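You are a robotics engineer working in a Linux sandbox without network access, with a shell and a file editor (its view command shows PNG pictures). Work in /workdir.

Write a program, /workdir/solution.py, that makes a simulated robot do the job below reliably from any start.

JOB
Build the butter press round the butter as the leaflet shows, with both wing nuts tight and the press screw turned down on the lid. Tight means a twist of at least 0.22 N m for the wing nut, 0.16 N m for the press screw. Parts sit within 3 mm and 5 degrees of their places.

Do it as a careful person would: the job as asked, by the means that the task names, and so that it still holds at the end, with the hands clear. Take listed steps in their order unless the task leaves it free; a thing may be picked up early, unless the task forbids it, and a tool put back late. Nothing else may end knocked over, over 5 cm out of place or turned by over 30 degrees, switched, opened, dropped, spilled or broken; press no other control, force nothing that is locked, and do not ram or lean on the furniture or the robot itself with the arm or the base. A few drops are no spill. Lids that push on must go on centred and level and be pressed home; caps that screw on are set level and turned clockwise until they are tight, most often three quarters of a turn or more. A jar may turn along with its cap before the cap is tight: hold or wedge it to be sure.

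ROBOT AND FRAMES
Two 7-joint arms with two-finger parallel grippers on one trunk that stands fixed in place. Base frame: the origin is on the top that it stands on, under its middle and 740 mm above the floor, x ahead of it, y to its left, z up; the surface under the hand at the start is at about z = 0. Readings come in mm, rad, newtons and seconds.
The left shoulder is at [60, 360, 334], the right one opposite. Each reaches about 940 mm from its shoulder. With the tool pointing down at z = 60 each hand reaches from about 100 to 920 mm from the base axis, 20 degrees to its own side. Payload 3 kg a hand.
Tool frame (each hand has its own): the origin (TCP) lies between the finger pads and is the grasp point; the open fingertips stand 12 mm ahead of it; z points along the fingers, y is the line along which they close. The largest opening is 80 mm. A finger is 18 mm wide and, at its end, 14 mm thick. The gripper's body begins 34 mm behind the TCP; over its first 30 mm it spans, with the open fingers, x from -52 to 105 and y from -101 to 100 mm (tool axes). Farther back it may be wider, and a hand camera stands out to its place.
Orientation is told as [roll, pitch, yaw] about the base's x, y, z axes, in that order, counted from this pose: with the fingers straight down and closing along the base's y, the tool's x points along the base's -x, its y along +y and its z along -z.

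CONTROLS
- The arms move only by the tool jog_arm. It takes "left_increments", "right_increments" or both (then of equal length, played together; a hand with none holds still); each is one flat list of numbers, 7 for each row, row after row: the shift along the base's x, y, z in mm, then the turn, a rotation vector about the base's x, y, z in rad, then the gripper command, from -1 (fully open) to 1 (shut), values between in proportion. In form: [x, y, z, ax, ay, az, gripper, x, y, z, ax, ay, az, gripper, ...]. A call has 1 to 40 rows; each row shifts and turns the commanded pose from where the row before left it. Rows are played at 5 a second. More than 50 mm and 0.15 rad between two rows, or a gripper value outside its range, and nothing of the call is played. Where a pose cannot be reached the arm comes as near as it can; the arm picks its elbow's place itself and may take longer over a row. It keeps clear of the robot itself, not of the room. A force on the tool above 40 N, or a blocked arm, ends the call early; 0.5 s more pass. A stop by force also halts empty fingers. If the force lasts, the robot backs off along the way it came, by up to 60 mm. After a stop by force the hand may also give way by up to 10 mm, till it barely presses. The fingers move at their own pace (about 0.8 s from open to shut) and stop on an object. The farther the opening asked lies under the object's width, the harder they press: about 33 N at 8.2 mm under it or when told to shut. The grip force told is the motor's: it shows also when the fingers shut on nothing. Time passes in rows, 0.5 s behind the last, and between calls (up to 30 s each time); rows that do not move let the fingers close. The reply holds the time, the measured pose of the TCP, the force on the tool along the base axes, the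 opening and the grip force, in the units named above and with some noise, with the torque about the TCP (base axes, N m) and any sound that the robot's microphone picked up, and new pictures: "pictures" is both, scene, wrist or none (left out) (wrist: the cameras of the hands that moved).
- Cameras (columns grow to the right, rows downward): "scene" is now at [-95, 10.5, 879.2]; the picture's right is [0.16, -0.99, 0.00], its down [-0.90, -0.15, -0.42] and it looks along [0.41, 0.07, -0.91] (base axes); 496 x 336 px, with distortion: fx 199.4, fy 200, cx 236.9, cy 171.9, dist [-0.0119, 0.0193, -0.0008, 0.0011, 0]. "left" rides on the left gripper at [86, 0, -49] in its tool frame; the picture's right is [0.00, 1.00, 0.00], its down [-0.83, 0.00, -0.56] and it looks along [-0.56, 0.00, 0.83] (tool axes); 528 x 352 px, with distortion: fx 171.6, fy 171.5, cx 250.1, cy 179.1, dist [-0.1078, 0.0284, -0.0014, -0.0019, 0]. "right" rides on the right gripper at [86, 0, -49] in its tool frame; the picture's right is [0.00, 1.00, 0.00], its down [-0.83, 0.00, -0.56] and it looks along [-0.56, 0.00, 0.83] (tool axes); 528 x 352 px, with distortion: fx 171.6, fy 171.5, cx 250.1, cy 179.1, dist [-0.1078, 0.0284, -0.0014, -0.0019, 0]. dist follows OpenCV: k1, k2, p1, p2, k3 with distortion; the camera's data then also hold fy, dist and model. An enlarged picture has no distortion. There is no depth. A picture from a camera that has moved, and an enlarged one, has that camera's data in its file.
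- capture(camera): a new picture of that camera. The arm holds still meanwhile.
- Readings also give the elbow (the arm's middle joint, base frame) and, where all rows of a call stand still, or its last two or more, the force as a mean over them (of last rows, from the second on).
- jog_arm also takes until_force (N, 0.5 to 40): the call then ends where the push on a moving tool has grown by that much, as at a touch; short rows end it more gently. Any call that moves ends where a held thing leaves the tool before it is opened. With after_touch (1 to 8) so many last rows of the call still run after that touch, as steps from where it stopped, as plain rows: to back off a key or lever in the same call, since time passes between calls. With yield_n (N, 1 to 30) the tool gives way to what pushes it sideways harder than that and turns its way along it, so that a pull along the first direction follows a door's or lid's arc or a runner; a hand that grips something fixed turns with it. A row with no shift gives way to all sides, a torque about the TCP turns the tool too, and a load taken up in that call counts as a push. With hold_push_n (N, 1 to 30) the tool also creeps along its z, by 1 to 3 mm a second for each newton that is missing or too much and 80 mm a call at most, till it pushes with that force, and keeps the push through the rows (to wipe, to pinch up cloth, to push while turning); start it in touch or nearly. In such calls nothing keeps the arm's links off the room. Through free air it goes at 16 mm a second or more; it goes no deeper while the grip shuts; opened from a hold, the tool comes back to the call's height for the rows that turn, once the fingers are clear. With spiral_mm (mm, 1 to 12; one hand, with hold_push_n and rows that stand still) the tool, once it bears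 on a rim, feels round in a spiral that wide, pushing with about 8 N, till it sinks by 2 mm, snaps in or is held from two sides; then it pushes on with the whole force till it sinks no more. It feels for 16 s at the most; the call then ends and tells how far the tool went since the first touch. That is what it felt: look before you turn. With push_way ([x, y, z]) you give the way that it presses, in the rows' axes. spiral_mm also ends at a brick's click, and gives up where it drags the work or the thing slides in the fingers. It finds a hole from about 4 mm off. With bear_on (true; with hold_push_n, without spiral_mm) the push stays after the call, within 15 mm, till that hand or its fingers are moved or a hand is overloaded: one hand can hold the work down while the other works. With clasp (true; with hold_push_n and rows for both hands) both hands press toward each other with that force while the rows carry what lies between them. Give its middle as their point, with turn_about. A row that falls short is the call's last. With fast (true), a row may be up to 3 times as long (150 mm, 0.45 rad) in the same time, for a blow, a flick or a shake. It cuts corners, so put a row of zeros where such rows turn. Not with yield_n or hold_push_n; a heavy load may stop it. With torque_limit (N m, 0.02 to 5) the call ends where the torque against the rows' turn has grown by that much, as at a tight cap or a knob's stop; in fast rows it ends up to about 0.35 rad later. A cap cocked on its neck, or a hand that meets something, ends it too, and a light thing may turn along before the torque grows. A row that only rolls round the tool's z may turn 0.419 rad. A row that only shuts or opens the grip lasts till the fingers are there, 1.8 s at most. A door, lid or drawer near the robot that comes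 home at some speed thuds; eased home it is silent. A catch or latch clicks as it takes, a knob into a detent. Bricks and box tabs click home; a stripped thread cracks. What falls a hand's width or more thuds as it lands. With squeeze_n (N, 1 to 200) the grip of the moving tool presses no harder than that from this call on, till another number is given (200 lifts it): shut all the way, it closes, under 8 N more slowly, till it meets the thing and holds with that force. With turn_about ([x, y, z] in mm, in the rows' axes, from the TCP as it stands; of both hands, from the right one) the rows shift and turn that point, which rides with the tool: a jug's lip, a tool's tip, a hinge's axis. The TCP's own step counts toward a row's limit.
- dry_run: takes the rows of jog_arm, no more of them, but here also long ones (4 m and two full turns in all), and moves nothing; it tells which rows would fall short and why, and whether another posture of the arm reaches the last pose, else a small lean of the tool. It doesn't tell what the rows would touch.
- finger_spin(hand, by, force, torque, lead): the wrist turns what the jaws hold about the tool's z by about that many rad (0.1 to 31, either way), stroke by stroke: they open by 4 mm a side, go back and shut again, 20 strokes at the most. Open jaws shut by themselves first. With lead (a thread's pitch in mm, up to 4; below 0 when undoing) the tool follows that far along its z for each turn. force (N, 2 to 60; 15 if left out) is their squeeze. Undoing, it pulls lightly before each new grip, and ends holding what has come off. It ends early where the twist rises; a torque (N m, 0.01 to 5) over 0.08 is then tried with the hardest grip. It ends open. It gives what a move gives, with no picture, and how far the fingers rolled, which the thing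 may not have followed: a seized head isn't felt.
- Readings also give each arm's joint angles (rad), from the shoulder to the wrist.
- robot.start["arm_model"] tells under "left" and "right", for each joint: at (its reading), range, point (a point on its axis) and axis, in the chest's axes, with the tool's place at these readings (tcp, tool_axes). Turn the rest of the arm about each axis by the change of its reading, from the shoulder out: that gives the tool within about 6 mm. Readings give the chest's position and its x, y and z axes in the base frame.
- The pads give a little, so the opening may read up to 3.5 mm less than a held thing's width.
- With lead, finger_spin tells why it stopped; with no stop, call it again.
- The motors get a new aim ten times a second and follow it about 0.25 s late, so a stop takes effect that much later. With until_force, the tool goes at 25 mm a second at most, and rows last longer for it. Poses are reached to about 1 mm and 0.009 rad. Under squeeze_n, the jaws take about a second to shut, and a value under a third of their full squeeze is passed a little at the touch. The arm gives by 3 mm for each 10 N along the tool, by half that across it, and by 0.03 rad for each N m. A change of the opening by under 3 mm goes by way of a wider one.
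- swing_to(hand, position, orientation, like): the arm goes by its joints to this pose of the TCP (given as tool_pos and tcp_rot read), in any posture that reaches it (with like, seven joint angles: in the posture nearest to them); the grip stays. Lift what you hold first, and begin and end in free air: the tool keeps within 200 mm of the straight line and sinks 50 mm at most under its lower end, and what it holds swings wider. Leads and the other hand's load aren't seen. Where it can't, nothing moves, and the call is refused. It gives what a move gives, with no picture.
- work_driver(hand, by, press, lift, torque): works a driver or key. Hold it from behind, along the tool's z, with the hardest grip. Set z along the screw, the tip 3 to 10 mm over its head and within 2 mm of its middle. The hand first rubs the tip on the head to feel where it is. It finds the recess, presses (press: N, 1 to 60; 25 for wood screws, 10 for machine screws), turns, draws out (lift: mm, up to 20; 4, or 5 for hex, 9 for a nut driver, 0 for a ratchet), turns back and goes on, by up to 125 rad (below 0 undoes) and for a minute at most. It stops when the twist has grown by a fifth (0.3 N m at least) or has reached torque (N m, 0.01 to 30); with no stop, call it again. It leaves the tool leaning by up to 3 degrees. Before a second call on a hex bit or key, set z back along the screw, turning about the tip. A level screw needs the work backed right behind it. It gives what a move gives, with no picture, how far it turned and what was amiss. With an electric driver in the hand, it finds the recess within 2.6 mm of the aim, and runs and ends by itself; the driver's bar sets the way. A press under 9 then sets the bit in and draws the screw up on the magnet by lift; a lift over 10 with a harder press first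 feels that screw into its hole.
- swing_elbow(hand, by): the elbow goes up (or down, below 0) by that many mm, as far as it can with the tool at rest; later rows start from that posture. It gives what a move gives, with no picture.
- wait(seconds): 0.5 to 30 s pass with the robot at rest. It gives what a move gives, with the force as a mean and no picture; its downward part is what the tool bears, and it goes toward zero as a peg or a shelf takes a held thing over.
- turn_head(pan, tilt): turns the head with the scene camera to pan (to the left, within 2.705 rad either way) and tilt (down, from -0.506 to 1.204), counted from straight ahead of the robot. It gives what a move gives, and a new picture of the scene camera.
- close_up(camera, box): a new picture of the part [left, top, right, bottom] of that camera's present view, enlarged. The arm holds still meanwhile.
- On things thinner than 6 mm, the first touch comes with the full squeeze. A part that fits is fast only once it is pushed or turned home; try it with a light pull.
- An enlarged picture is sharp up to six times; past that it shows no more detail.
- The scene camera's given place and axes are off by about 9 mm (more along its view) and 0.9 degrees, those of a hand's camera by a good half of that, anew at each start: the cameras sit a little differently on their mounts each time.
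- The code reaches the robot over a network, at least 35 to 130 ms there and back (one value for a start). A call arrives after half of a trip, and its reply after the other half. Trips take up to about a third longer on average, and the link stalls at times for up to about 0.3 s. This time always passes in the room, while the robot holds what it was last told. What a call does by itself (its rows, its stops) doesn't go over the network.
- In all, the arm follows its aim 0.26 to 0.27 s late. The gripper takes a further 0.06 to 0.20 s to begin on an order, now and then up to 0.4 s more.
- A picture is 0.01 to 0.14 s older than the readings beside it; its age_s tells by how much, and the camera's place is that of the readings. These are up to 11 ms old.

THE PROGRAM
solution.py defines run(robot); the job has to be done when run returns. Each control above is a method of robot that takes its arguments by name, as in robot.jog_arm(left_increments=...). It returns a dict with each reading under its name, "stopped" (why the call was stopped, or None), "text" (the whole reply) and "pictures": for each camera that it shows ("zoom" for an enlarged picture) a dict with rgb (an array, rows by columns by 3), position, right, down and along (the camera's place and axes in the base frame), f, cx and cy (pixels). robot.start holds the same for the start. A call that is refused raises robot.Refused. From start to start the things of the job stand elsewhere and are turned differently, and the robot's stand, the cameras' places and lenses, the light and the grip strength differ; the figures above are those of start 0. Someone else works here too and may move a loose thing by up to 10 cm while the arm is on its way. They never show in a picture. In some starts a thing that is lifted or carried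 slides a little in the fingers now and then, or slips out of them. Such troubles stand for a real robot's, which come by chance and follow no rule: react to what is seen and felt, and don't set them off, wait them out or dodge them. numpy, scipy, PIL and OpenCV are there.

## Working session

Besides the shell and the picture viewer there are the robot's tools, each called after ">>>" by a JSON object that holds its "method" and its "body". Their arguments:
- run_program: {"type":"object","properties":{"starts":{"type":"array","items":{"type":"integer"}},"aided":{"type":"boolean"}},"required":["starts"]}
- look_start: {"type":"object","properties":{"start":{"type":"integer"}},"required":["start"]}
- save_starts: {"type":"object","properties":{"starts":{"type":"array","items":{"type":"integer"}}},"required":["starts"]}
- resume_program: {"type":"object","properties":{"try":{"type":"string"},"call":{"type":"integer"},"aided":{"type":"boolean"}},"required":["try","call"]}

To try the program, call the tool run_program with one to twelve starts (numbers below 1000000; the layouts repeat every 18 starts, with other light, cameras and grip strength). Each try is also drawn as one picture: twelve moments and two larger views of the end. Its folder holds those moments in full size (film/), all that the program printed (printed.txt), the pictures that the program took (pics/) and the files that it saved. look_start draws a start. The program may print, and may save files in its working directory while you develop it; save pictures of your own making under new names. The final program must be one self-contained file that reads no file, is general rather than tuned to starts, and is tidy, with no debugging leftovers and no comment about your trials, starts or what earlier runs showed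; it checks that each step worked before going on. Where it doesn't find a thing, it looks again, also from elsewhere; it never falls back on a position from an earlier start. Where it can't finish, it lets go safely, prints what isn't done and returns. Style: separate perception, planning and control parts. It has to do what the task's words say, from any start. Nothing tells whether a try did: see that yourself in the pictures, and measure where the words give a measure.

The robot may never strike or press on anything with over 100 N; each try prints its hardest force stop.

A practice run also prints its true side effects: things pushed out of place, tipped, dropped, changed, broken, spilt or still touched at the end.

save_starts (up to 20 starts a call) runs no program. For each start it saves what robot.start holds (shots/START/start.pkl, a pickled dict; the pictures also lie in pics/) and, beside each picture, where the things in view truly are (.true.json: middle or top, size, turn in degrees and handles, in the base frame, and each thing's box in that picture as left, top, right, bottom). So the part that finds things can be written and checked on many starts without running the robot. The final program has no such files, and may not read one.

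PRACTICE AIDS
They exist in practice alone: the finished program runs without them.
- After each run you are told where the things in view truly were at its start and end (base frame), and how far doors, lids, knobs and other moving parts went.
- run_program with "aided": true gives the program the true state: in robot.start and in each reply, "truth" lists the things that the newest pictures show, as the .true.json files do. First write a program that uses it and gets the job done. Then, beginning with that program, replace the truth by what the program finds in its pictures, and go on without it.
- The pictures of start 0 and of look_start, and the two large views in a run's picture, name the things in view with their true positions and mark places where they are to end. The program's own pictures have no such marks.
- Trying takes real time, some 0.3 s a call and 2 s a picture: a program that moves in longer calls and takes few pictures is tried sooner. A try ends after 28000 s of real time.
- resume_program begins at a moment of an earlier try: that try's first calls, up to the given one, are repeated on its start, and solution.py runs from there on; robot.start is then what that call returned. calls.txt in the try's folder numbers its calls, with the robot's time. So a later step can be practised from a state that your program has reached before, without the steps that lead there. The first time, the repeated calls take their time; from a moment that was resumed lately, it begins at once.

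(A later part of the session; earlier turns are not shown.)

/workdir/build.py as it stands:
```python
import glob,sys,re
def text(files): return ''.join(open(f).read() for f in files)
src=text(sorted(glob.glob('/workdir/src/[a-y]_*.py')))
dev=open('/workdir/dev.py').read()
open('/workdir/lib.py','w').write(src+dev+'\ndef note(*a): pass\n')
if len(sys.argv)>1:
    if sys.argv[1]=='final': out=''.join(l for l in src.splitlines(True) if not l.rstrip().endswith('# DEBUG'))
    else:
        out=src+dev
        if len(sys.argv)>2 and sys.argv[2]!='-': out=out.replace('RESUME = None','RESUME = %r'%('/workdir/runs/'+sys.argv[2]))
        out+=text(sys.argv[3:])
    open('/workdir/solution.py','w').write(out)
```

```bash
cd /workdir && ls && wc -l src/*.py && python build.py && python build.py dev && (time ./allplan) 2>&1 | tail -30
```

```text
allplan
ba1.py
ba2.py
ba3.py
ba4.py
build.py
dev.py
dev_reach.py
drops.py
dv.py
e1.py
e2.py
e3.py
e4.py
ed.py
kin.py
lg
lib.py
mont.py
ov
pics
py
reg.py
runs
scenes.py
shots
solution.py
src
start0
t1.py
t10.py
t11.py
t12.py
t13.py
t14.py
t15.py
t16.py
t17.py
t18.py
t2.py
t20.py
t21.py
t22.py
t23.py
t24.py
t3.py
t4.py
t5.py
t6.py
t7.py
t8.py
t9.py
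tl.py
tl2
tl2.py
tl3.py
tmp
tp
tp.py
vis0.py
vv.py
x1.py
x10.py
x11.py
x12.py
x2.py
x3.py
x4.py
x5.py
x6.py
x7.py
x8.py
x9.py
xlib.py
   249 src/a_geometry.py
   190 src/b_kit.py
   516 src/c_perception.py
   700 src/d_planning.py
   205 src/e_control.py
   574 src/f_job.py
  2434 total

0: | drag plate [258 298]->[285 298] r c2.1 room0.76 2s | drag crossbar [463 74]->[445 11] l c3.5 room0.64 1s | fit butter [237 472]->[291 64] l c8.5 tilt0.45 room0.00 0s | fit clamp [169 -180]->[303 133] l c11.6 off35 tilt0.60 room0.69 0s | CARRY nut [167 -255]->[300 115] r c2.0 tilt0.75 room0.12 1s | total 4
1: | drag crossbar [496 72]->[451 90] l c0.2 room0.81 1s | total 2
2: | fit plate [270 290]->[278 52] r c7.5 off10 tilt0.15 room0.60 0s | CARRY butter [241 462]->[278 27] l c10.2 off16 tilt0.85 room0.11 1s | CARRY nut [186 -235]->[277 104] r c2.1 tilt0.75 room0.16 2s | CARRY nut [328 -360]->[277 104] r c0.1 tilt0.30 room0.18 5s | total 9
3: | drag crossbar [493 60]->[439 69] l c0.3 room0.85 2s | CARRY crossbar [439 69]->[148 108] r c4.2 room0.83 1s | CARRY nut [249 -316]->[320 32] l c1.2 room0.74 1s | total 4
4: | drag plate [203 275]->[221 248] r c3.6 off14 tilt0.15 room0.96 2s | CARRY crossbar [469 56]->[316 276] r c12.4 off45 tilt0.25 room0.78 1s | total 4
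5: | drag crossbar [462 98]->[453 143] l c3.0 room0.80 1s | CARRY nut [215 -337]->[322 -1] r c2.7 tilt0.85 room0.15 0s | total 3
6: | fit plate [275 315]->[309 47] r c8.5 off10 tilt0.15 room0.26 1s | drag crossbar [462 57]->[426 30] l c0.3 room0.88 2s | CARRY crossbar [426 30]->[148 84] r c3.9 room0.79 2s | CARRY clamp [273 -125]->[268 -156] l c11.4 off40 tilt0.45 room0.91 1s | total 7
7: | drag plate [157 219]->[157 156] r c3.4 tilt0.30 room0.69 2s | drag crossbar [475 35]->[457 134] l c12.2 room0.81 1s | CARRY butter [230 475]->[338 8] l c3.8 tilt0.60 room0.07 1s | CARRY nut [245 -358]->[338 -19] r c2.5 tilt0.85 room0.39 0s | total 5
8: | CARRY crossbar [476 -2]->[148 84] r c12.4 off75 tilt0.25 room1.04 1s | fit nut [244 -320]->[336 181] l c10.4 room0.19 0s | CARRY nut [144 -248]->[324 21] r c2.4 tilt0.85 room0.15 0s | total 2
9: | fit plate [269 327]->[328 64] r c8.7 off20 room0.37 0s | drag crossbar [477 -3]->[450 33] r c0.5 room0.74 2s | CARRY crossbar [450 33]->[412 252] l c3.2 room0.41 1s | total 4
10: | drag crossbar [473 9]->[446 18] l c0.3 room0.87 2s | CARRY crossbar [446 18]->[148 84] r c4.1 room0.79 1s | CARRY nut [187 -265]->[322 111] r c3.1 tilt0.85 room0.10 1s | fit nut [234 -273]->[300 -47] l c9.6 room0.92 0s | total 5
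11: | drag plate [162 231]->[162 186] r c3.7 off14 tilt0.15 room0.80 2s | drag crossbar [464 110]->[446 146] l c1.5 room0.79 1s | CARRY butter [245 459]->[313 13] l c6.8 tilt0.60 room0.00 2s | fit nut [271 -340]->[308 146] l c8.1 room0.18 0s | CARRY nut [211 -275]->[314 -14] r c2.0 tilt0.75 room0.16 2s | total 8
12: | drag plate [215 288]->[278 324] r c4.5 tilt0.30 room0.85 1s | CARRY butter [239 474]->[265 43] l c6.9 tilt0.60 room0.00 2s | CARRY nut [157 -242]->[284 117] r c2.5 tilt0.85 room0.12 1s | CARRY nut [340 -354]->[284 117] r c-0.4 tilt0.15 room0.12 5s | total 11
13: | drag crossbar [492 35]->[456 26] l c3.0 room0.82 2s | CARRY crossbar [456 26]->[172 60] l c5.1 room0.15 1s | fit nut [260 -325]->[346 187] l c9.4 room0.22 0s | CARRY nut [203 -238]->[344 131] l c1.4 room0.41 0s | total 4
14: | drag plate [179 279]->[278 261] r c13.0 off14 room0.97 1s | drag crossbar [470 -11]->[434 25] r c0.7 room0.85 2s | CARRY crossbar [434 25]->[364 228] l c3.0 room0.19 1s | fit clamp [298 -132]->[324 -17] r c9.5 off35 tilt0.60 room0.16 0s | CARRY nut [167 -223]->[284 99] r c2.2 tilt0.75 room0.20 1s | total 6
15: | drag plate [193 299]->[238 272] r c6.2 off14 tilt0.30 room0.79 1s | CARRY butter [298 456]->[293 70] l c4.9 off30 tilt0.30 room0.09 1s | CARRY nut [150 -245]->[292 97] r c2.6 tilt0.75 room0.13 1s | CARRY nut [259 -333]->[292 97] r c2.1 tilt0.75 room0.39 0s | total 4
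16: | drag plate [242 287]->[179 215] r c4.6 room0.92 2s | drag crossbar [456 20]->[438 92] l c6.0 room0.81 1s | CARRY nut [156 -231]->[261 96] r c2.6 tilt0.75 room0.14 1s | total 6
17: | drag plate [194 291]->[176 201] r c7.1 off14 tilt0.15 room0.93 1s | CARRY crossbar [442 110]->[244 -108] l c5.9 room0.78 1s | fit clamp [184 -178]->[334 18] r c7.7 off15 tilt0.60 room0.00 0s | CARRY nut [222 -329]->[334 37] r c2.8 tilt0.85 room0.16 1s | total 5
real	0m58.522s
user	1m41.786s
sys	0m0.230s
```

>>> {"method": "run_program", "body": {"starts": [141,143,157,159,160,161,144,146,148,150,151,153], "aided": true}}

```text
start 141: the program ran to its end; ended at 1131 s after 591 calls; force stops 0; side effects: none; picture: runs/039_start141/film.png
truly, at the start (base frame, mm): press board middle [294.0, 45.0, 79.0], turned -88.0 degrees; pattern plate middle [193.0, 299.0, 9.0], turned -68.0 degrees; butter block middle [298.0, 456.0, 24.0], turned -96.0 degrees; long mould side middle [399.0, 377.0, 45.0], turned -87.0 degrees; short mould end middle [472.0, -157.0, 40.0], turned -99.0 degrees; brass clamp middle [339.0, -139.0, 18.0], turned -85.0 degrees; long mould side middle [451.0, 380.0, 45.0], turned -87.0 degrees; short mould end middle [462.0, -216.0, 40.0], turned -99.0 degrees; brass clamp middle [228.0, -187.0, 18.0], turned -102.0 degrees; pressing lid middle [348.0, -255.0, 17.0], turned -96.0 degrees; crossbar middle [457.0, 143.0, 11.0], turned -94.0 degrees; wing nut middle [150.0, -245.0, 11.0], turned -105.0 degrees; wing nut middle [259.0, -333.0, 11.0], turned -82.0 degrees; press screw middle [453.0, -274.0, 44.0], turned -99.0 degrees; leaflet middle [638.0, 70.0, 133.0], turned -90.0 degrees; grooved block middle [425.0, 379.0, 9.0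], turned -87.0 degrees
truly, at the end (base frame, mm): press board middle [294.0, 45.0, 79.0], turned -88.0 degrees; short mould end middle [292.0, 102.0, 60.0], turned -88.0 degrees; brass clamp middle [292.0, 116.0, 82.0], turned -88.0 degrees; long mould side middle [260.0, 45.0, 55.0], turned -88.0 degrees; short mould end middle [296.0, -10.0, 60.0], turned -88.0 degrees; brass clamp middle [295.0, -25.0, 82.0], turned -88.0 degrees; pressing lid middle [294.0, 45.0, 97.0], turned -88.0 degrees; crossbar middle [294.0, 45.0, 137.0], turned -88.0 degrees; wing nut middle [297.0, -62.0, 157.0], turned -157.0 degrees; wing nut middle [290.0, 153.0, 157.0], turned -65.0 degrees; press screw middle [294.0, 45.0, 150.0], turned -84.0 degrees
Trouble: the hand met something on its way.

start 143: the program ran to its end; ended at 1152 s after 590 calls; force stops 0; side effects: none; picture: runs/039_start143/film.png
truly, at the start (base frame, mm): press board middle [334.0, 89.0, 79.0], turned -90.0 degrees; pattern plate middle [194.0, 291.0, 9.0], turned -67.0 degrees; butter block middle [263.0, 479.0, 24.0], turned -113.0 degrees; long mould side middle [392.0, 342.0, 45.0], turned -85.0 degrees; short mould end middle [443.0, -121.0, 40.0], turned -73.0 degrees; brass clamp middle [193.0, -40.0, 18.0], turned -76.0 degrees; long mould side middle [444.0, 347.0, 45.0], turned -85.0 degrees; short mould end middle [460.0, -179.0, 40.0], turned -73.0 degrees; brass clamp middle [184.0, -178.0, 18.0], turned -121.0 degrees; pressing lid middle [323.0, -275.0, 17.0], turned -95.0 degrees; crossbar middle [442.0, 110.0, 11.0], turned -90.0 degrees; wing nut middle [188.0, -257.0, 11.0], turned -116.0 degrees; wing nut middle [222.0, -329.0, 11.0], turned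 -90.0 degrees; press screw middle [477.0, -234.0, 44.0], turned -73.0 degrees; leaflet middle [638.0, 70.0, 133.0], turned -90.0 degrees; holding block middle [460.0, -179.0, 12.0], turned -73.0 degrees
truly, at the end (base frame, mm): press board middle [333.0, 89.0, 79.0], turned -90.0 degrees; long mould side middle [368.0, 88.0, 55.0], turned 89.0 degrees; short mould end middle [333.0, 32.0, 60.0], turned -91.0 degrees; brass clamp middle [334.0, 159.0, 82.0], turned -91.0 degrees; long mould side middle [299.0, 89.0, 55.0], turned -90.0 degrees; short mould end middle [334.0, 145.0, 60.0], turned -91.0 degrees; brass clamp middle [334.0, 19.0, 82.0], turned -91.0 degrees; pressing lid middle [334.0, 89.0, 97.0], turned -91.0 degrees; crossbar middle [333.0, 88.0, 137.0], turned 90.0 degrees; wing nut middle [333.0, -19.0, 157.0], turned 118.0 degrees; wing nut middle [334.0, 197.0, 157.0], turned -117.0 degrees; press screw middle [333.0, 88.0, 150.0], turned -166.0 degrees

start 157: the program ran to its end; ended at 1246 s after 633 calls; force stops 0; side effects: none; picture: runs/039_start157/film.png
truly, at the start (base frame, mm): press board middle [342.0, 79.0, 79.0], turned -92.0 degrees; pattern plate middle [162.0, 211.0, 9.0], turned -105.0 degrees; butter block middle [275.0, 442.0, 24.0], turned -100.0 degrees; long mould side middle [432.0, 398.0, 45.0], turned -100.0 degrees; short mould end middle [448.0, -178.0, 40.0], turned -88.0 degrees; brass clamp middle [194.0, -95.0, 18.0], turned -93.0 degrees; long mould side middle [483.0, 388.0, 45.0], turned -100.0 degrees; short mould end middle [451.0, -238.0, 40.0], turned -88.0 degrees; brass clamp middle [229.0, -165.0, 18.0], turned -108.0 degrees; pressing lid middle [340.0,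 -311.0, 17.0], turned -109.0 degrees; crossbar middle [492.0, 35.0, 11.0], turned -97.0 degrees; wing nut middle [203.0, -238.0, 11.0], turned -88.0 degrees; wing nut middle [260.0, -325.0, 11.0], turned -115.0 degrees; press screw middle [453.0, -296.0, 44.0], turned -88.0 degrees; grooved block middle [457.0, 393.0, 9.0], turned -100.0 degrees; leaflet middle [638.0, 70.0, 133.0], turned -90.0 degrees
truly, at the end (base frame, mm): press board middle [341.0, 80.0, 79.0], turned -93.0 degrees; long mould side middle [307.0, 81.0, 55.0], turned -92.0 degrees; short mould end middle [339.0, 23.0, 60.0], turned -93.0 degrees; brass clamp middle [339.0, 9.0, 82.0], turned -93.0 degrees; long mould side middle [376.0, 78.0, 55.0], turned 87.0 degrees; short mould end middle [344.0, 136.0, 60.0], turned -93.0 degrees; brass clamp middle [344.0, 150.0, 82.0], turned -93.0 degrees; pressing lid middle [342.0, 80.0, 97.0], turned -92.0 degrees; crossbar middle [341.0, 80.0, 137.0], turned -92.0 degrees; wing nut middle [346.0, 188.0, 157.0], turned -74.0 degrees; wing nut middle [336.0, -28.0, 157.0], turned -70.0 degrees; press screw middle [341.0, 80.0, 150.0], turned -87.0 degrees
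Trouble: the fingers met something beside the crossbar.

start 159: the program ran to its end; ended at 5141 s after 2695 calls; force stops 0; side effects: none; picture: runs/039_start159/film.png
truly, at the start (base frame, mm): press board middle [294.0, 45.0, 79.0], turned -88.0 degrees; pattern plate middle [193.0, 299.0, 9.0], turned -68.0 degrees; butter block middle [298.0, 456.0, 24.0], turned -96.0 degrees; long mould side middle [399.0, 377.0, 45.0], turned -87.0 degrees; short mould end middle [472.0, -157.0, 40.0], turned -99.0 degrees; brass clamp middle [339.0, -139.0, 18.0], turned -85.0 degrees; long mould side middle [451.0, 380.0, 45.0], turned -87.0 degrees; short mould end middle [462.0, -216.0, 40.0], turned -99.0 degrees; brass clamp middle [228.0, -187.0, 18.0], turned -102.0 degrees; pressing lid middle [348.0, -255.0, 17.0], turned -96.0 degrees; crossbar middle [457.0, 143.0, 11.0], turned -94.0 degrees; wing nut middle [150.0, -245.0, 11.0], turned -105.0 degrees; wing nut middle [259.0, -333.0, 11.0], turned -82.0 degrees; press screw middle [453.0, -274.0, 44.0], turned -99.0 degrees; holding block middle [462.0, -216.0, 12.0], turned -99.0 degrees; leaflet middle [638.0, 70.0, 133.0], turned -90.0 degrees
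truly, at the end (base frame, mm): press board middle [294.0, 45.0, 79.0], turned -88.0 degrees; pattern plate middle [295.0, 46.0, 31.0], turned -88.0 degrees; butter block middle [298.0, 456.0, 24.0], turned -96.0 degrees; long mould side middle [399.0, 377.0, 45.0], turned -87.0 degrees; short mould end middle [472.0, -157.0, 40.0], turned -99.0 degrees; brass clamp middle [339.0, -139.0, 18.0], turned -85.0 degrees; long mould side middle [451.0, 380.0, 45.0], turned -87.0 degrees; short mould end middle [462.0, -216.0, 40.0], turned -99.0 degrees; brass clamp middle [228.0, -187.0, 18.0], turned -102.0 degrees; pressing lid middle [348.0, -255.0, 17.0], turned -96.0 degrees; crossbar middle [457.0, 143.0, 11.0], turned -94.0 degrees; wing nut middle [150.0, -245.0, 11.0], turned -105.0 degrees; wing nut middle [259.0, -333.0, 11.0], turned -82.0 degrees; press screw middle [453.0, -274.0, 44.0], turned -99.0 degrees
Trouble: the butter was not found.
Trouble: the butter was not found.
Trouble: the butter was not found.
Trouble: the butter was not found.
Trouble: the butter was not found.
FAILED Trouble('the butter was not found')

start 160: the program ran to its end; ended at 1165 s after 595 calls; force stops 0; side effects: none; picture: runs/039_start160/film.png
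truly, at the start (base frame, mm): press board middle [283.0, 49.0, 79.0], turned -65.0 degrees; pattern plate middle [242.0, 287.0, 9.0], turned -100.0 degrees; butter block middle [243.0, 478.0, 24.0], turned -121.0 degrees; long mould side middle [387.0, 319.0, 45.0], turned -94.0 degrees; short mould end middle [469.0, -199.0, 40.0], turned -74.0 degrees; brass clamp middle [263.0, -136.0, 18.0], turned -91.0 degrees; long mould side middle [439.0, 315.0, 45.0], turned -94.0 degrees; short mould end middle [486.0, -256.0, 40.0], turned -74.0 degrees; brass clamp middle [350.0, -188.0, 18.0], turned -87.0 degrees; pressing lid middle [357.0, -317.0, 17.0], turned -114.0 degrees; crossbar middle [456.0, 20.0, 11.0], turned -89.0 degrees; wing nut middle [246.0, -256.0, 11.0], turned -117.0 degrees; wing nut middle [156.0, -231.0, 11.0], turned -114.0 degrees; press screw middle [502.0, -312.0, 44.0], turned -74.0 degrees; holding block middle [486.0, -256.0, 12.0], turned -74.0 degrees; leaflet middle [617.0, 126.0, 133.0], turned -89.0 degrees
truly, at the end (base frame, mm): press board middle [283.0, 49.0, 79.0], turned -65.0 degrees; pattern plate middle [284.0, 49.0, 31.0], turned -65.0 degrees; butter block middle [284.0, 49.0, 60.0], turned 115.0 degrees; long mould side middle [253.0, 34.0, 55.0], turned -65.0 degrees; short mould end middle [308.0, -2.0, 60.0], turned -65.0 degrees; brass clamp middle [254.0, 112.0, 82.0], turned -65.0 degrees; long mould side middle [314.0, 63.0, 55.0], turned 115.0 degrees; short mould end middle [260.0, 100.0, 60.0], turned 115.0 degrees; brass clamp middle [313.0, -15.0, 82.0], turned -65.0 degrees; pressing lid middle [283.0, 48.0, 97.0], turned -65.0 degrees; crossbar middle [284.0, 48.0, 137.0], turned -65.0 degrees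; wing nut middle [329.0, -49.0, 157.0], turned -92.0 degrees; wing nut middle [237.0, 147.0, 157.0], turned -134.0 degrees; press screw middle [284.0, 48.0, 150.0], turned -58.0 degrees
Trouble: the plate is not where it was.

start 161: the program ran to its end; ended at 1408 s after 723 calls; force stops 0; side effects: none; picture: runs/039_start161/film.png
truly, at the start (base frame, mm): press board middle [334.0, 89.0, 79.0], turned -90.0 degrees; pattern plate middle [194.0, 291.0, 9.0], turned -67.0 degrees; butter block middle [263.0, 479.0, 24.0], turned -113.0 degrees; long mould side middle [392.0, 342.0, 45.0], turned -85.0 degrees; short mould end middle [443.0, -121.0, 40.0], turned -73.0 degrees; brass clamp middle [193.0, -40.0, 18.0], turned -76.0 degrees; long mould side middle [444.0, 347.0, 45.0], turned -85.0 degrees; short mould end middle [460.0, -179.0, 40.0], turned -73.0 degrees; brass clamp middle [184.0, -178.0, 18.0], turned -121.0 degrees; pressing lid middle [323.0, -275.0, 17.0], turned -95.0 degrees; crossbar middle [442.0, 110.0, 11.0], turned -90.0 degrees; wing nut middle [188.0, -257.0, 11.0], turned -116.0 degrees; wing nut middle [222.0, -329.0, 11.0], turned -90.0 degrees; press screw middle [477.0, -234.0, 44.0], turned -73.0 degrees; holding block middle [460.0, -179.0, 12.0], turned -73.0 degrees; leaflet middle [638.0, 70.0, 133.0], turned -90.0 degrees
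truly, at the end (base frame, mm): press board middle [327.0, 91.0, 79.0], turned -84.0 degrees; butter block middle [326.0, 90.0, 60.0], turned 96.0 degrees; long mould side middle [362.0, 94.0, 55.0], turned 96.0 degrees; short mould end middle [321.0, 147.0, 60.0], turned -84.0 degrees; brass clamp middle [320.0, 160.0, 82.0], turned -84.0 degrees; long mould side middle [293.0, 87.0, 55.0], turned -84.0 degrees; short mould end middle [333.0, 35.0, 60.0], turned -84.0 degrees; brass clamp middle [335.0, 22.0, 82.0], turned -84.0 degrees; pressing lid middle [328.0, 91.0, 97.0], turned -84.0 degrees; crossbar middle [328.0, 92.0, 137.0], turned 96.0 degrees; wing nut middle [339.0, -17.0, 157.0], turned -65.0 degrees; wing nut middle [315.0, 198.0, 157.0], turned -66.0 degrees; press screw middle [328.0, 92.0, 150.0], turned -74.0 degrees
Trouble: the fingers met something beside the crossbar.
Trouble: the part slipped out of the fingers.
Trouble: the press was not found.

start 144: the program ran to its end; ended at 1396 s after 679 calls; force stops 0; side effects: none; picture: runs/039_start144/film.png
truly, at the start (base frame, mm): press board middle [291.0, 64.0, 79.0], turned -100.0 degrees; pattern plate middle [258.0, 298.0, 9.0], turned -82.0 degrees; butter block middle [237.0, 472.0, 24.0], turned -117.0 degrees; long mould side middle [409.0, 325.0, 45.0], turned -100.0 degrees; short mould end middle [471.0, -159.0, 40.0], turned -86.0 degrees; brass clamp middle [357.0, -133.0, 18.0], turned -82.0 degrees; long mould side middle [460.0, 316.0, 45.0], turned -100.0 degrees; short mould end middle [475.0, -218.0, 40.0], turned -86.0 degrees; brass clamp middle [169.0, -180.0, 18.0], turned -121.0 degrees; pressing lid middle [366.0, -233.0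, 17.0], turned -74.0 degrees; crossbar middle [463.0, 74.0, 11.0], turned -81.0 degrees; wing nut middle [167.0, -255.0, 11.0], turned -70.0 degrees; press screw middle [479.0, -276.0, 44.0], turned -86.0 degrees; grooved block middle [435.0, 320.0, 9.0], turned -100.0 degrees; holding block middle [475.0, -218.0, 12.0], turned -86.0 degrees; leaflet middle [621.0, 122.0, 133.0], turned -87.0 degrees
truly, at the end (base frame, mm): press board middle [291.0, 64.0, 79.0], turned -100.0 degrees; long mould side middle [257.0, 69.0, 55.0], turned -100.0 degrees; brass clamp middle [280.0, -5.0, 82.0], turned -100.0 degrees; long mould side middle [325.0, 58.0, 55.0], turned 80.0 degrees; short mould end middle [301.0, 119.0, 60.0], turned 81.0 degrees; brass clamp middle [303.0, 133.0, 82.0], turned -99.0 degrees; pressing lid middle [292.0, 63.0, 97.0], turned 80.0 degrees; crossbar middle [291.0, 64.0, 137.0], turned -99.0 degrees; wing nut middle [273.0, -42.0, 157.0], turned -79.0 degrees; wing nut middle [168.0, -314.0, 11.0], turned -46.0 degrees; press screw middle [479.0, -276.0, 44.0], turned -86.0 degrees
Trouble: the part slipped out of the fingers.
Trouble: the hand met something on its way.
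Trouble: the part slipped out of the fingers.
Trouble: the fingers did not get the nut.
Trouble: no hand can bring the nut to its place.
Trouble: no hand can bring the nut to its place.
Trouble: no hand can bring the nut to its place.
Trouble: the fingers did not get the nut.
Trouble: no hand can bring the nut to its place.
Trouble: no hand can bring the nut to its place.
FAILED Trouble('no hand can bring the nut to its place')

start 146: the program ran to its end; ended at 1091 s after 578 calls; force stops 0; side effects: none; picture: runs/039_start146/film.png
truly, at the start (base frame, mm): press board middle [278.0, 52.0, 79.0], turned -89.0 degrees; pattern plate middle [270.0, 290.0, 9.0], turned -98.0 degrees; butter block middle [241.0, 462.0, 24.0], turned -66.0 degrees; long mould side middle [415.0, 376.0, 45.0], turned -99.0 degrees; short mould end middle [470.0, -197.0, 40.0], turned -65.0 degrees; brass clamp middle [345.0, -125.0, 18.0], turned -82.0 degrees; long mould side middle [466.0, 368.0, 45.0], turned -99.0 degrees; short mould end middle [495.0, -252.0, 40.0], turned -65.0 degrees; brass clamp middle [185.0, -158.0, 18.0], turned -64.0 degrees; pressing lid middle [353.0, -243.0, 17.0], turned -97.0 degrees; crossbar middle [432.0, 101.0, 11.0], turned -68.0 degrees; wing nut middle [186.0, -235.0, 11.0], turned -86.0 degrees; wing nut middle [328.0, -360.0, 11.0], turned -83.0 degrees; press screw middle [519.0, -305.0, 44.0], turned -65.0 degrees; holding block middle [495.0, -252.0, 12.0], turned -65.0 degrees; grooved block middle [440.0, 372.0, 9.0], turned -99.0 degrees
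truly, at the end (base frame, mm): press board middle [279.0, 53.0, 79.0], turned -89.0 degrees; butter block middle [279.0, 53.0, 60.0], turned -89.0 degrees; long mould side middle [244.0, 52.0, 55.0], turned -89.0 degrees; short mould end middle [280.0, -4.0, 60.0], turned -89.0 degrees; brass clamp middle [277.0, 124.0, 82.0], turned -89.0 degrees; long mould side middle [313.0, 53.0, 55.0], turned 91.0 degrees; short mould end middle [278.0, 108.0, 60.0], turned 91.0 degrees; brass clamp middle [280.0, -17.0, 82.0], turned -89.0 degrees; pressing lid middle [279.0, 52.0, 97.0], turned -89.0 degrees; crossbar middle [279.0, 53.0, 137.0], turned -89.0 degrees; wing nut middle [280.0, -55.0, 157.0], turned -71.0 degrees; wing nut middle [277.0, 161.0, 157.0], turned -71.0 degrees; press screw middle [279.0, 53.0, 150.0], turned -37.0 degrees

start 148: the program ran to its end; ended at 1262 s after 640 calls; force stops 0; side effects: none; picture: runs/039_start148/film.png
truly, at the start (base frame, mm): press board middle [317.0, 53.0, 79.0], turned -104.0 degrees; pattern plate middle [203.0, 275.0, 9.0], turned -60.0 degrees; butter block middle [275.0, 444.0, 24.0], turned -110.0 degrees; long mould side middle [429.0, 357.0, 45.0], turned -107.0 degrees; short mould end middle [480.0, -132.0, 40.0], turned -91.0 degrees; brass clamp middle [359.0, -124.0, 18.0], turned -102.0 degrees; long mould side middle [479.0, 342.0, 45.0], turned -107.0 degrees; short mould end middle [479.0, -192.0, 40.0], turned -91.0 degrees; brass clamp middle [209.0, -150.0, 18.0], turned -75.0 degrees; pressing lid middle [332.0, -251.0, 17.0], turned -92.0 degrees; crossbar middle [469.0, 56.0, 11.0], turned -82.0 degrees; wing nut middle [229.0, -249.0, 11.0], turned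 -112.0 degrees; wing nut middle [181.0, -220.0, 11.0], turned -116.0 degrees; press screw middle [479.0, -250.0, 44.0], turned -91.0 degrees; grooved block middle [454.0, 349.0, 9.0], turned -107.0 degrees; holding block middle [479.0, -192.0, 12.0], turned -91.0 degrees
truly, at the end (base frame, mm): press board middle [317.0, 54.0, 79.0], turned -104.0 degrees; butter block middle [317.0, 55.0, 60.0], turned -104.0 degrees; long mould side middle [283.0, 63.0, 55.0], turned -104.0 degrees; short mould end middle [303.0, -1.0, 60.0], turned -105.0 degrees; brass clamp middle [334.0, 121.0, 82.0], turned -105.0 degrees; long mould side middle [350.0, 45.0, 55.0], turned 76.0 degrees; short mould end middle [330.0, 108.0, 60.0], turned 75.0 degrees; brass clamp middle [299.0, -15.0, 82.0], turned -105.0 degrees; pressing lid middle [317.0, 53.0, 97.0], turned -105.0 degrees; crossbar middle [317.0, 54.0, 137.0], turned -105.0 degrees; wing nut middle [290.0, -51.0, 157.0], turned -86.0 degrees; wing nut middle [343.0, 158.0, 157.0], turned -83.0 degrees; press screw middle [317.0, 54.0, 150.0], turned -92.0 degrees
Trouble: the plate is not where it was.
Trouble: the arm fell short.

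start 150: the program ran to its end; ended at 1174 s after 572 calls; force stops 0; side effects: none; picture: runs/039_start150/film.png
truly, at the start (base frame, mm): press board middle [309.0, 47.0, 79.0], turned -103.0 degrees; pattern plate middle [275.0, 315.0, 9.0], turned -112.0 degrees; butter block middle [280.0, 465.0, 24.0], turned -99.0 degrees; long mould side middle [404.0, 392.0, 45.0], turned -96.0 degrees; short mould end middle [449.0, -144.0, 40.0], turned -95.0 degrees; brass clamp middle [273.0, -125.0, 18.0], turned -95.0 degrees; long mould side middle [456.0, 387.0, 45.0], turned -96.0 degrees; short mould end middle [444.0, -204.0, 40.0], turned -95.0 degrees; brass clamp middle [250.0, -164.0, 18.0], turned -90.0 degrees; pressing lid middle [343.0, -242.0, 17.0], turned -84.0 degrees; crossbar middle [462.0, 57.0, 11.0], turned -95.0 degrees; wing nut middle [140.0, -168.0, 11.0], turned -127.0 degrees; wing nut middle [390.0, -337.0, 11.0], turned -93.0 degrees; press screw middle [439.0, -262.0, 44.0], turned -95.0 degrees; leaflet middle [622.0, -7.0, 133.0], turned -87.0 degrees; grooved block middle [430.0, 389.0, 9.0], turned -96.0 degrees
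truly, at the end (base frame, mm): press board middle [309.0, 47.0, 79.0], turned -103.0 degrees; pattern plate middle [309.0, 46.0, 31.0], turned 77.0 degrees; butter block middle [308.0, 47.0, 60.0], turned -102.0 degrees; long mould side middle [275.0, 54.0, 55.0], turned -103.0 degrees; short mould end middle [321.0, 102.0, 60.0], turned -103.0 degrees; brass clamp middle [325.0, 115.0, 82.0], turned 77.0 degrees; long mould side middle [342.0, 39.0, 55.0], turned 77.0 degrees; short mould end middle [296.0, -9.0, 60.0], turned -103.0 degrees; brass clamp middle [293.0, -22.0, 82.0], turned -103.0 degrees; pressing lid middle [309.0, 45.0, 97.0], turned -103.0 degrees; crossbar middle [309.0, 46.0, 137.0], turned -103.0 degrees; wing nut middle [333.0, 152.0, 157.0], turned -122.0 degrees; wing nut middle [285.0, -59.0, 157.0], turned -78.0 degrees; press screw middle [309.0, 46.0, 150.0], turned -100.0 degrees

start 151: the program ran to its end; ended at 1895 s after 962 calls; force stops 0; side effects: none; picture: runs/039_start151/film.png
truly, at the start (base frame, mm): press board middle [338.0, 33.0, 79.0], turned -90.0 degrees; pattern plate middle [157.0, 219.0, 9.0], turned -126.0 degrees; butter block middle [230.0, 475.0, 24.0], turned -98.0 degrees; long mould side middle [421.0, 366.0, 45.0], turned -64.0 degrees; short mould end middle [473.0, -176.0, 40.0], turned -107.0 degrees; brass clamp middle [170.0, -48.0, 18.0], turned -61.0 degrees; long mould side middle [468.0, 389.0, 45.0], turned -64.0 degrees; short mould end middle [455.0, -233.0, 40.0], turned -107.0 degrees; brass clamp middle [223.0, -140.0, 18.0], turned -93.0 degrees; pressing lid middle [332.0, -206.0, 17.0], turned -101.0 degrees; crossbar middle [475.0, 35.0, 11.0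], turned -94.0 degrees; wing nut middle [145.0, -147.0, 11.0], turned -95.0 degrees; wing nut middle [245.0, -358.0, 11.0], turned -73.0 degrees; press screw middle [438.0, -289.0, 44.0], turned -107.0 degrees; leaflet middle [638.0, 70.0, 133.0], turned -90.0 degrees; grooved block middle [444.0, 377.0, 9.0], turned -64.0 degrees
truly, at the end (base frame, mm): press board middle [338.0, 32.0, 79.0], turned -91.0 degrees; long mould side middle [372.0, 31.0, 55.0], turned 89.0 degrees; short mould end middle [338.0, 88.0, 60.0], turned -91.0 degrees; brass clamp middle [337.0, -37.0, 82.0], turned -91.0 degrees; long mould side middle [303.0, 33.0, 55.0], turned -91.0 degrees; short mould end middle [337.0, -25.0, 60.0], turned -91.0 degrees; brass clamp middle [339.0, 102.0, 82.0], turned -91.0 degrees; pressing lid middle [338.0, 32.0, 97.0], turned -90.0 degrees; crossbar middle [338.0, 31.0, 137.0], turned -91.0 degrees; wing nut middle [337.0, -76.0, 157.0], turned -71.0 degrees; wing nut middle [339.0, 140.0, 157.0], turned -73.0 degrees; press screw middle [338.0, 31.0, 150.0], turned -84.0 degrees
Trouble: the part slipped out of the fingers.
Trouble: the part slipped out of the fingers.
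Trouble: the part slipped out of the fingers.

start 153: the program ran to its end; ended at 1167 s after 614 calls; force stops 0; side effects: none; picture: runs/039_start153/film.png
truly, at the start (base frame, mm): press board middle [328.0, 64.0, 79.0], turned -84.0 degrees; pattern plate middle [269.0, 327.0, 9.0], turned -116.0 degrees; butter block middle [255.0, 477.0, 24.0], turned -112.0 degrees; long mould side middle [435.0, 385.0, 45.0], turned -61.0 degrees; short mould end middle [463.0, -197.0, 40.0], turned -78.0 degrees; brass clamp middle [180.0, -98.0, 18.0], turned -88.0 degrees; long mould side middle [481.0, 410.0, 45.0], turned -61.0 degrees; short mould end middle [476.0, -255.0, 40.0], turned -78.0 degrees; brass clamp middle [341.0, -195.0, 18.0], turned -83.0 degrees; pressing lid middle [353.0, -286.0, 17.0], turned -91.0 degrees; crossbar middle [477.0, -3.0, 11.0], turned -98.0 degrees; wing nut middle [217.0, -234.0, 11.0], turned -103.0 degrees; wing nut middle [276.0, -277.0, 11.0], turned -102.0 degrees; press screw middle [488.0, -312.0, 44.0], turned -78.0 degrees; leaflet middle [638.0, 70.0, 133.0], turned -90.0 degrees; holding block middle [476.0, -255.0, 12.0], turned -78.0 degrees
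truly, at the end (base frame, mm): press board middle [329.0, 63.0, 79.0], turned -84.0 degrees; pattern plate middle [329.0, 64.0, 31.0], turned -84.0 degrees; long mould side middle [363.0, 67.0, 55.0], turned 96.0 degrees; short mould end middle [323.0, 120.0, 60.0], turned -84.0 degrees; brass clamp middle [337.0, -6.0, 82.0], turned -84.0 degrees; long mould side middle [295.0, 59.0, 55.0], turned -84.0 degrees; short mould end middle [335.0, 7.0, 60.0], turned -84.0 degrees; brass clamp middle [321.0, 134.0, 82.0], turned -84.0 degrees; pressing lid middle [329.0, 64.0, 97.0], turned -84.0 degrees; crossbar middle [329.0, 64.0, 137.0], turned -84.0 degrees; wing nut middle [317.0, 171.0, 157.0], turned -66.0 degrees; wing nut middle [340.0, -44.0, 157.0], turned -62.0 degrees; press screw middle [329.0, 64.0, 150.0], turned -77.0 degrees
Trouble: the hand met something on its way.
Trouble: the hand met something on its way.
```

```bash
cd /workdir && ./lg runs/039_start159 0 260 200 | head -70
```

```text
grep: /log.txt: No such file or directory
```

```bash
cd /workdir && cat src/f_job.py | sed -n 1,260p
```

```text
# ======================================================================================
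# The job
# ======================================================================================

MOUNT_PLAY = np.array([5, 5, 10, 0.012, 0.012, 0.012])      # how far a camera may sit from its stated pose
PRESS_PLAY = np.array([3, 3, 0.3, 0.002, 0.002, 0.03])
SWAY = np.array([1, 1, 1, 0.005, 0.005, 0.003])             # how far one camera may disagree with the other
HEAVIEST = 5.0                                              # N; more than any one part weighs
MIDDLE = 336, 60                                            # of the table
VANTAGES = (0, 0), (-80, 50), (60, -50), (-80, -70)         # shifts of the views over it, for a second look
# The distances, headings and pitches from which a hand may look at a lost part.
INSPECTION = [(430, 0, 0.596)] + [(460, yaw, 0.03) for yaw in (1.2, -1.2, 0, 2.2, -2.2, 0.6, -0.6)]
# Where, beside its seat, a part that catches is tried.
SEARCH = [(0, 0), (0, 0), (1.2, 0), (-1.2, 0), (0, 1.2), (0, -1.2), (1.3, 1.3), (-1.3, -1.3), (1.3, -1.3), (-1.3, 1.3),
          (2.4, 0), (-2.4, 0)]


class Workplace:
    """Keeps track of the things on the table, and takes the hands' cameras to where they see them."""

    def __init__(self, robot):
        self.hands = self.left, self.right = Hand(robot, "left"), Hand(robot, "right")
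        self.press = None       # the board with all that is built on it
        self.built = []         # those parts, in the board's frame
        self.tipped = []        # which of its pieces lean in their grooves
        self.things = []        # all else on the table
        self.lost = {}          # the parts that may lie anyhow, and the poses in which they were last seen
        self.open_seats = {name: list(step.seats) for name, step in STEPS.items()}

    @property
    def scene(self):
        return [self.press, TRUNK, WALL] + self.things

    @property
    def pieces(self):
        """The press as separate things."""
        board = Thing("board", KINDS["board"].shape, self.press.pose, KINDS["board"])
        return [board] + [part.at(self.press.pose @ part.pose) for part in self.built]

    def parts(self, step):
        parts = [thing for thing in self.things if thing.name == step.name]
        if not parts:
            raise Trouble(f"the {step.name} was not found")
        return parts

    def missing(self, name, found):
        return len(self.open_seats.get(name, [name])) - sum(thing.name == name for thing in found)

    def lose(self, part, *earlier_poses):
        self.things = [thing for thing in self.things if thing is not part]
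        self.lost[part.name] = [part.pose, *earlier_poses]

    def book(self, part, seat):
        """Counts a part as built in."""
        self.things.remove(part)
        self.built.append(part.at(seat))
        self.press.shape = self.press.shape.joined(part.shape, seat)
        seats = self.open_seats[part.name]
        del seats[int(np.argmin([norm((other - seat)[:3, 3]) for other in seats]))]

    def take_turn(self, hand):
        for other in self.hands:
            if other is not hand:
                other.retire()

    def overview(self, hand, x, y):
        """A view from high above a point of the table."""
        self.take_turn(hand)
        hand.swing(camera_over(np.array([x + 64, y, 0]), 440, 0, 0.596, hand.camera))
        hand.set_opening(80)
        return hand.look([(x + a, y + b, 0) for a in span(240) for b in span(340)])

    def inspect(self, point, radius):
        """Up to three views of a point's surroundings, from far apart."""
        hand, views = self.left if point[1] > 40 else self.right, []
        self.take_turn(hand)
        for distance, yaw, pitch in INSPECTION:
            pose = camera_over(point, distance, hand.sign * yaw, pitch, hand.camera)
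            wanted = len(views) < 3 and all(norm((pose @ hand.camera)[:3, 3] - view.eye) > 200 for view in views)
            if wanted and hand.arm.can_pose(pose, Obstacles(self.scene)) and hand.swing(pose):
                hand.set_opening(80)
                views.append(hand.look(point + list(itertools.product(span(radius), span(radius), (-20, 40)))))
        return views

    def side_views(self, hand, seat, points):
        """A view of points over a seat from the other hand, nearly level; none if it can't be had."""
        other = self.left if hand is self.right else self.right
        for yaw in -1.9, -2.25:
            pose = camera_over(np.r_[seat[:2, 3], 135], 430, other.sign * yaw, -0.52, other.camera)
            there = norm((other.pose - pose)[:3, 3]) < 20
            if there or other.arm.can_pose(pose, Obstacles(self.scene)) and other.swing(pose):
                if other.opening < 80:
                    other.set_opening(80)
                view = other.look(points)
                view.mount = other.mount.at(other.mount.pose)
                view.fingers.append(Thing("hand", hand_shape(hand.width), hand.pose))
                fit([view], [self.press], {view.mount: SWAY}, self.scene)
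                note('  side view', agreement([view], self.press, self.scene), difference(other.mount.pose, view.mount.pose), view, self.press)  # DEBUG
                if agreement([view], self.press, self.scene) > 0.45:
                    return [view]
        return []

    def calibrate(self):
        """Finds the board, and from views round it how the two cameras really sit."""
        views, self.press = [], None
        for hand in self.hands:
            hand.mount.pose = shift()
            if hand.pose[0, 3] > 0:
                hand.go(hand.front)
        for hand in self.hands:
            views.append(self.overview(hand, *MIDDLE))
            self.press = self.press or detect([PlanView(views[-1])], "board", [], least=0.3)
            if not self.press:
                raise Trouble("the board was not found")
            middle = apply(self.press.pose, [0, 0, 40])
            for yaw, pitch in (-1.4, 0.45), (0.3, 0.05):
                hand.go(camera_over(middle, 300, hand.sign * yaw, pitch, hand.camera))
                views.append(hand.look(apply(self.press.pose, self.press.shape.corners())))
        loose = {self.press: ON_TABLE, self.left.mount: MOUNT_PLAY, self.right.mount: MOUNT_PLAY}
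        fit(views, [self.press], loose, [self.press], 12)
        scores = [agreement([view], self.press, []) for view in views]
        note('calibrated', scores, [difference(shift(), hand.mount.pose) for hand in self.hands], self.press)  # DEBUG
        if min(scores) < 0.5:
            raise Trouble("the views of the board do not agree")

    def find_press(self, plan):
        if settle([plan.view], self.press, self.scene) < 0.5:
            board = detect([plan], "board", [], least=0.25)
            if not board:
                raise Trouble("the press was not found")
            turns = round(wrap(heading(self.press.pose) - heading(board.pose)) / np.pi)
            self.press.pose = board.pose @ turn(z=turns * np.pi)
            settle([plan.view], self.press, [], reach=20)
            note('press moved', agreement([plan.view], self.press, []), self.press)  # DEBUG
        self.check_sides(plan.view)

    def check_press(self, view):
        before = self.press.pose
        fit([view], [self.press], {self.press: PRESS_PLAY}, self.scene)
        score = agreement([view], self.press, self.scene)
        if score < .6: note('  press', score, view, self.press)  # DEBUG
        self.press.pose = levelled(self.press.pose, 0) if score > 0.35 else before
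        if score <= 0.35:
            raise Trouble("the press is not where it was")
        self.check_sides(view)

    def check_sides(self, view):
        """Until a clamp holds them, a part that catches may tip the sides outward, and they stay so."""
        pieces = [] if any(part.name == "clamp" for part in self.built) else self.pieces
        self.tipped = [number for number, piece in enumerate(pieces)
                       if piece.name == "side" and has_tipped(view, piece, pieces + self.things)]
        if self.tipped: note('TIPPED', self.tipped, view, [pieces[k] for k in self.tipped])  # DEBUG

    def search(self, plans, name, found):
        """Looks closely wherever a missing part may lie, till it is seen; else None."""
        scene, standing = self.pieces + found[1:], detect(plans, name, found)
        former = self.lost.get(name, [shift(*MIDDLE)])
        hints = former + [self.press.pose @ seat for seat in self.open_seats[name]] + ([standing.pose] if standing else [])
        beneath = [landing(pose[:3, 3] + 20 * UP, np.r_[pose[:2, 3], 14], scene) for pose in former]
        seen = []
        for point in ([standing.centre()] if standing else []) + suspects(plans, name, scene, beneath)[:4] + beneath:
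            if all(norm(point - other) > 35 for other in seen):
                seen.append(point)
                views = self.inspect(point, np.ptp(KINDS[name].shape.corners(), axis=0).max() / 2 + 50)
                part = len(views) > 1 and locate(views, name, scene, point, hints)
                if part:
                    return part
        return None

    def take_stock(self, x, y):
        """Lists anew all that is on the table, from views over and beside a point."""
        plans = [PlanView(self.overview(hand, x, y + aside))
                 for hand, aside in ((self.right, 0), (self.right, -300), (self.left, 300))]
        self.find_press(plans[0])
        found, moved = [self.press] + [leaflet for plan in plans for leaflet in plan.leaflets()], {}
        for thing in [thing for thing in self.things if thing.kind]:
            if not is_upright(thing.pose):
                self.lose(thing)
            elif still_there(plans, thing, self.scene):
                found.append(thing)
            else:
                moved[thing.name] = [thing.pose]
        for name in list(KINDS)[1:]:
            for _ in range(0 if name in self.lost else self.missing(name, found)):
                thing = detect(plans, name, found)
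                note('found' if not self.things else 'refound', name, thing)  # DEBUG
                found += [thing] if thing else []
        self.lost = {**moved, **self.lost}
        for name in STEPS:
            for _ in range(self.missing(name, found)):
                found += filter(None, [self.search(plans, name, found)])
        self.lost = {name: poses for name, poses in self.lost.items() if name in STEPS and self.missing(name, found)}
        self.things = found[1:] + [box for plan in plans for box in plan.clutter(found + [ARM_FEET])]

    def survey(self):
        """Looks over the table, and while a part is missing, again from elsewhere."""
        for vantage in VANTAGES:
            self.take_stock(*np.add(MIDDLE, vantage))
            if not any(self.missing(name, self.things) for name in STEPS):
                return

    def look_closely(self, hand, part, spin=0.0):
        view, before = hand.look(part.surroundings(20)), part.pose
        score = settle([view], part, self.scene, 5, spin)
        note('close look', score, difference(before, part.pose)[:2], part, view)  # DEBUG
        if score < part.kind.faintest - 0.1 * is_stray(part):
            part.pose = before
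            raise Trouble(f"the {part.name} is not where it was")
        if norm(difference(before, part.pose)[3:]) > 0.5:
            raise Trouble(f"the {part.name} is turned")


class Job(Workplace):
    """Works through the leaflet."""

    def __init__(self, robot):
        super().__init__(robot)
        self.plan = None        # the plan that is being carried out
        self.failed = []        # the plans that the arm could not follow, or that need not be tried twice

    def planner(self, step):
        return Planner(step, self.open_seats[step.name], self.hands, self.scene)

    # ---- Taking and carrying ----

    def get_ready(self, searches):
        """The first plan that the robot finds within its reach, with the hand swung to its beginning; or None."""
        for plans in searches:
            refused = []
            for plan in (plan for plan in plans if not any(map(plan.is_like, refused + self.failed))):
                self.take_turn(plan.hand)
                if plan.hand.swing(plan.route.poses[0]) and plan.hand.can_follow(plan.route):
                    note('plan', plan.part.name, plan.hand.side, 'pinch' * plan.grip.slants + ('fit' if plan.step else 'drag' if plan.grip.drags else 'carry'), plan.cost, plan.grasp[:3, 3], lean(plan.part.pose @ plan.grasp), plan.route.room, plan.goal[:2, 3], plan.goal[2, :3] if plan.grip.slants else '')  # DEBUG
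                    self.plan = plan
                    return plan
                refused.append(plan)
                note('  no', plan.part.name, plan.hand.side, plan.cost, plan.grasp[:3, 3], lean(plan.grasp), plan.route.room)  # DEBUG
                if len(refused) > 6:
                    break
        return None

    def approach(self, plan):
        """Brings the open fingers near the part, after a close look at it."""
        hand, part, grip = plan.hand, plan.part, plan.grip
        hand.opening = grip.opening
        hand.go_by(*hand.arm.way_down(part.pose @ plan.grasp, grip.backed(part.pose @ plan.grasp))[:2])
        self.look_closely(hand, part)
        hand.go_by(grip.backed(part.pose @ plan.grasp))
        plan.origin = part.pose

    def take(self, plan):
        hand, part = plan.hand, plan.part
        self.approach(plan)
        if hand.touch(part.pose @ plan.grasp, 5) and norm((hand.pose - part.pose @ plan.grasp)[:3, 3]) > 2.5:
            note('met', difference(part.pose @ plan.grasp, hand.pose), hand.force)  # DEBUG
            raise Trouble(f"the fingers met something beside the {part.name}")
        hand.set_opening(0, squeeze_n=STEPS[part.name].squeeze)
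        note('gripped', hand.width, difference(hand.pose, part.pose @ plan.grasp)[:3])  # DEBUG
```

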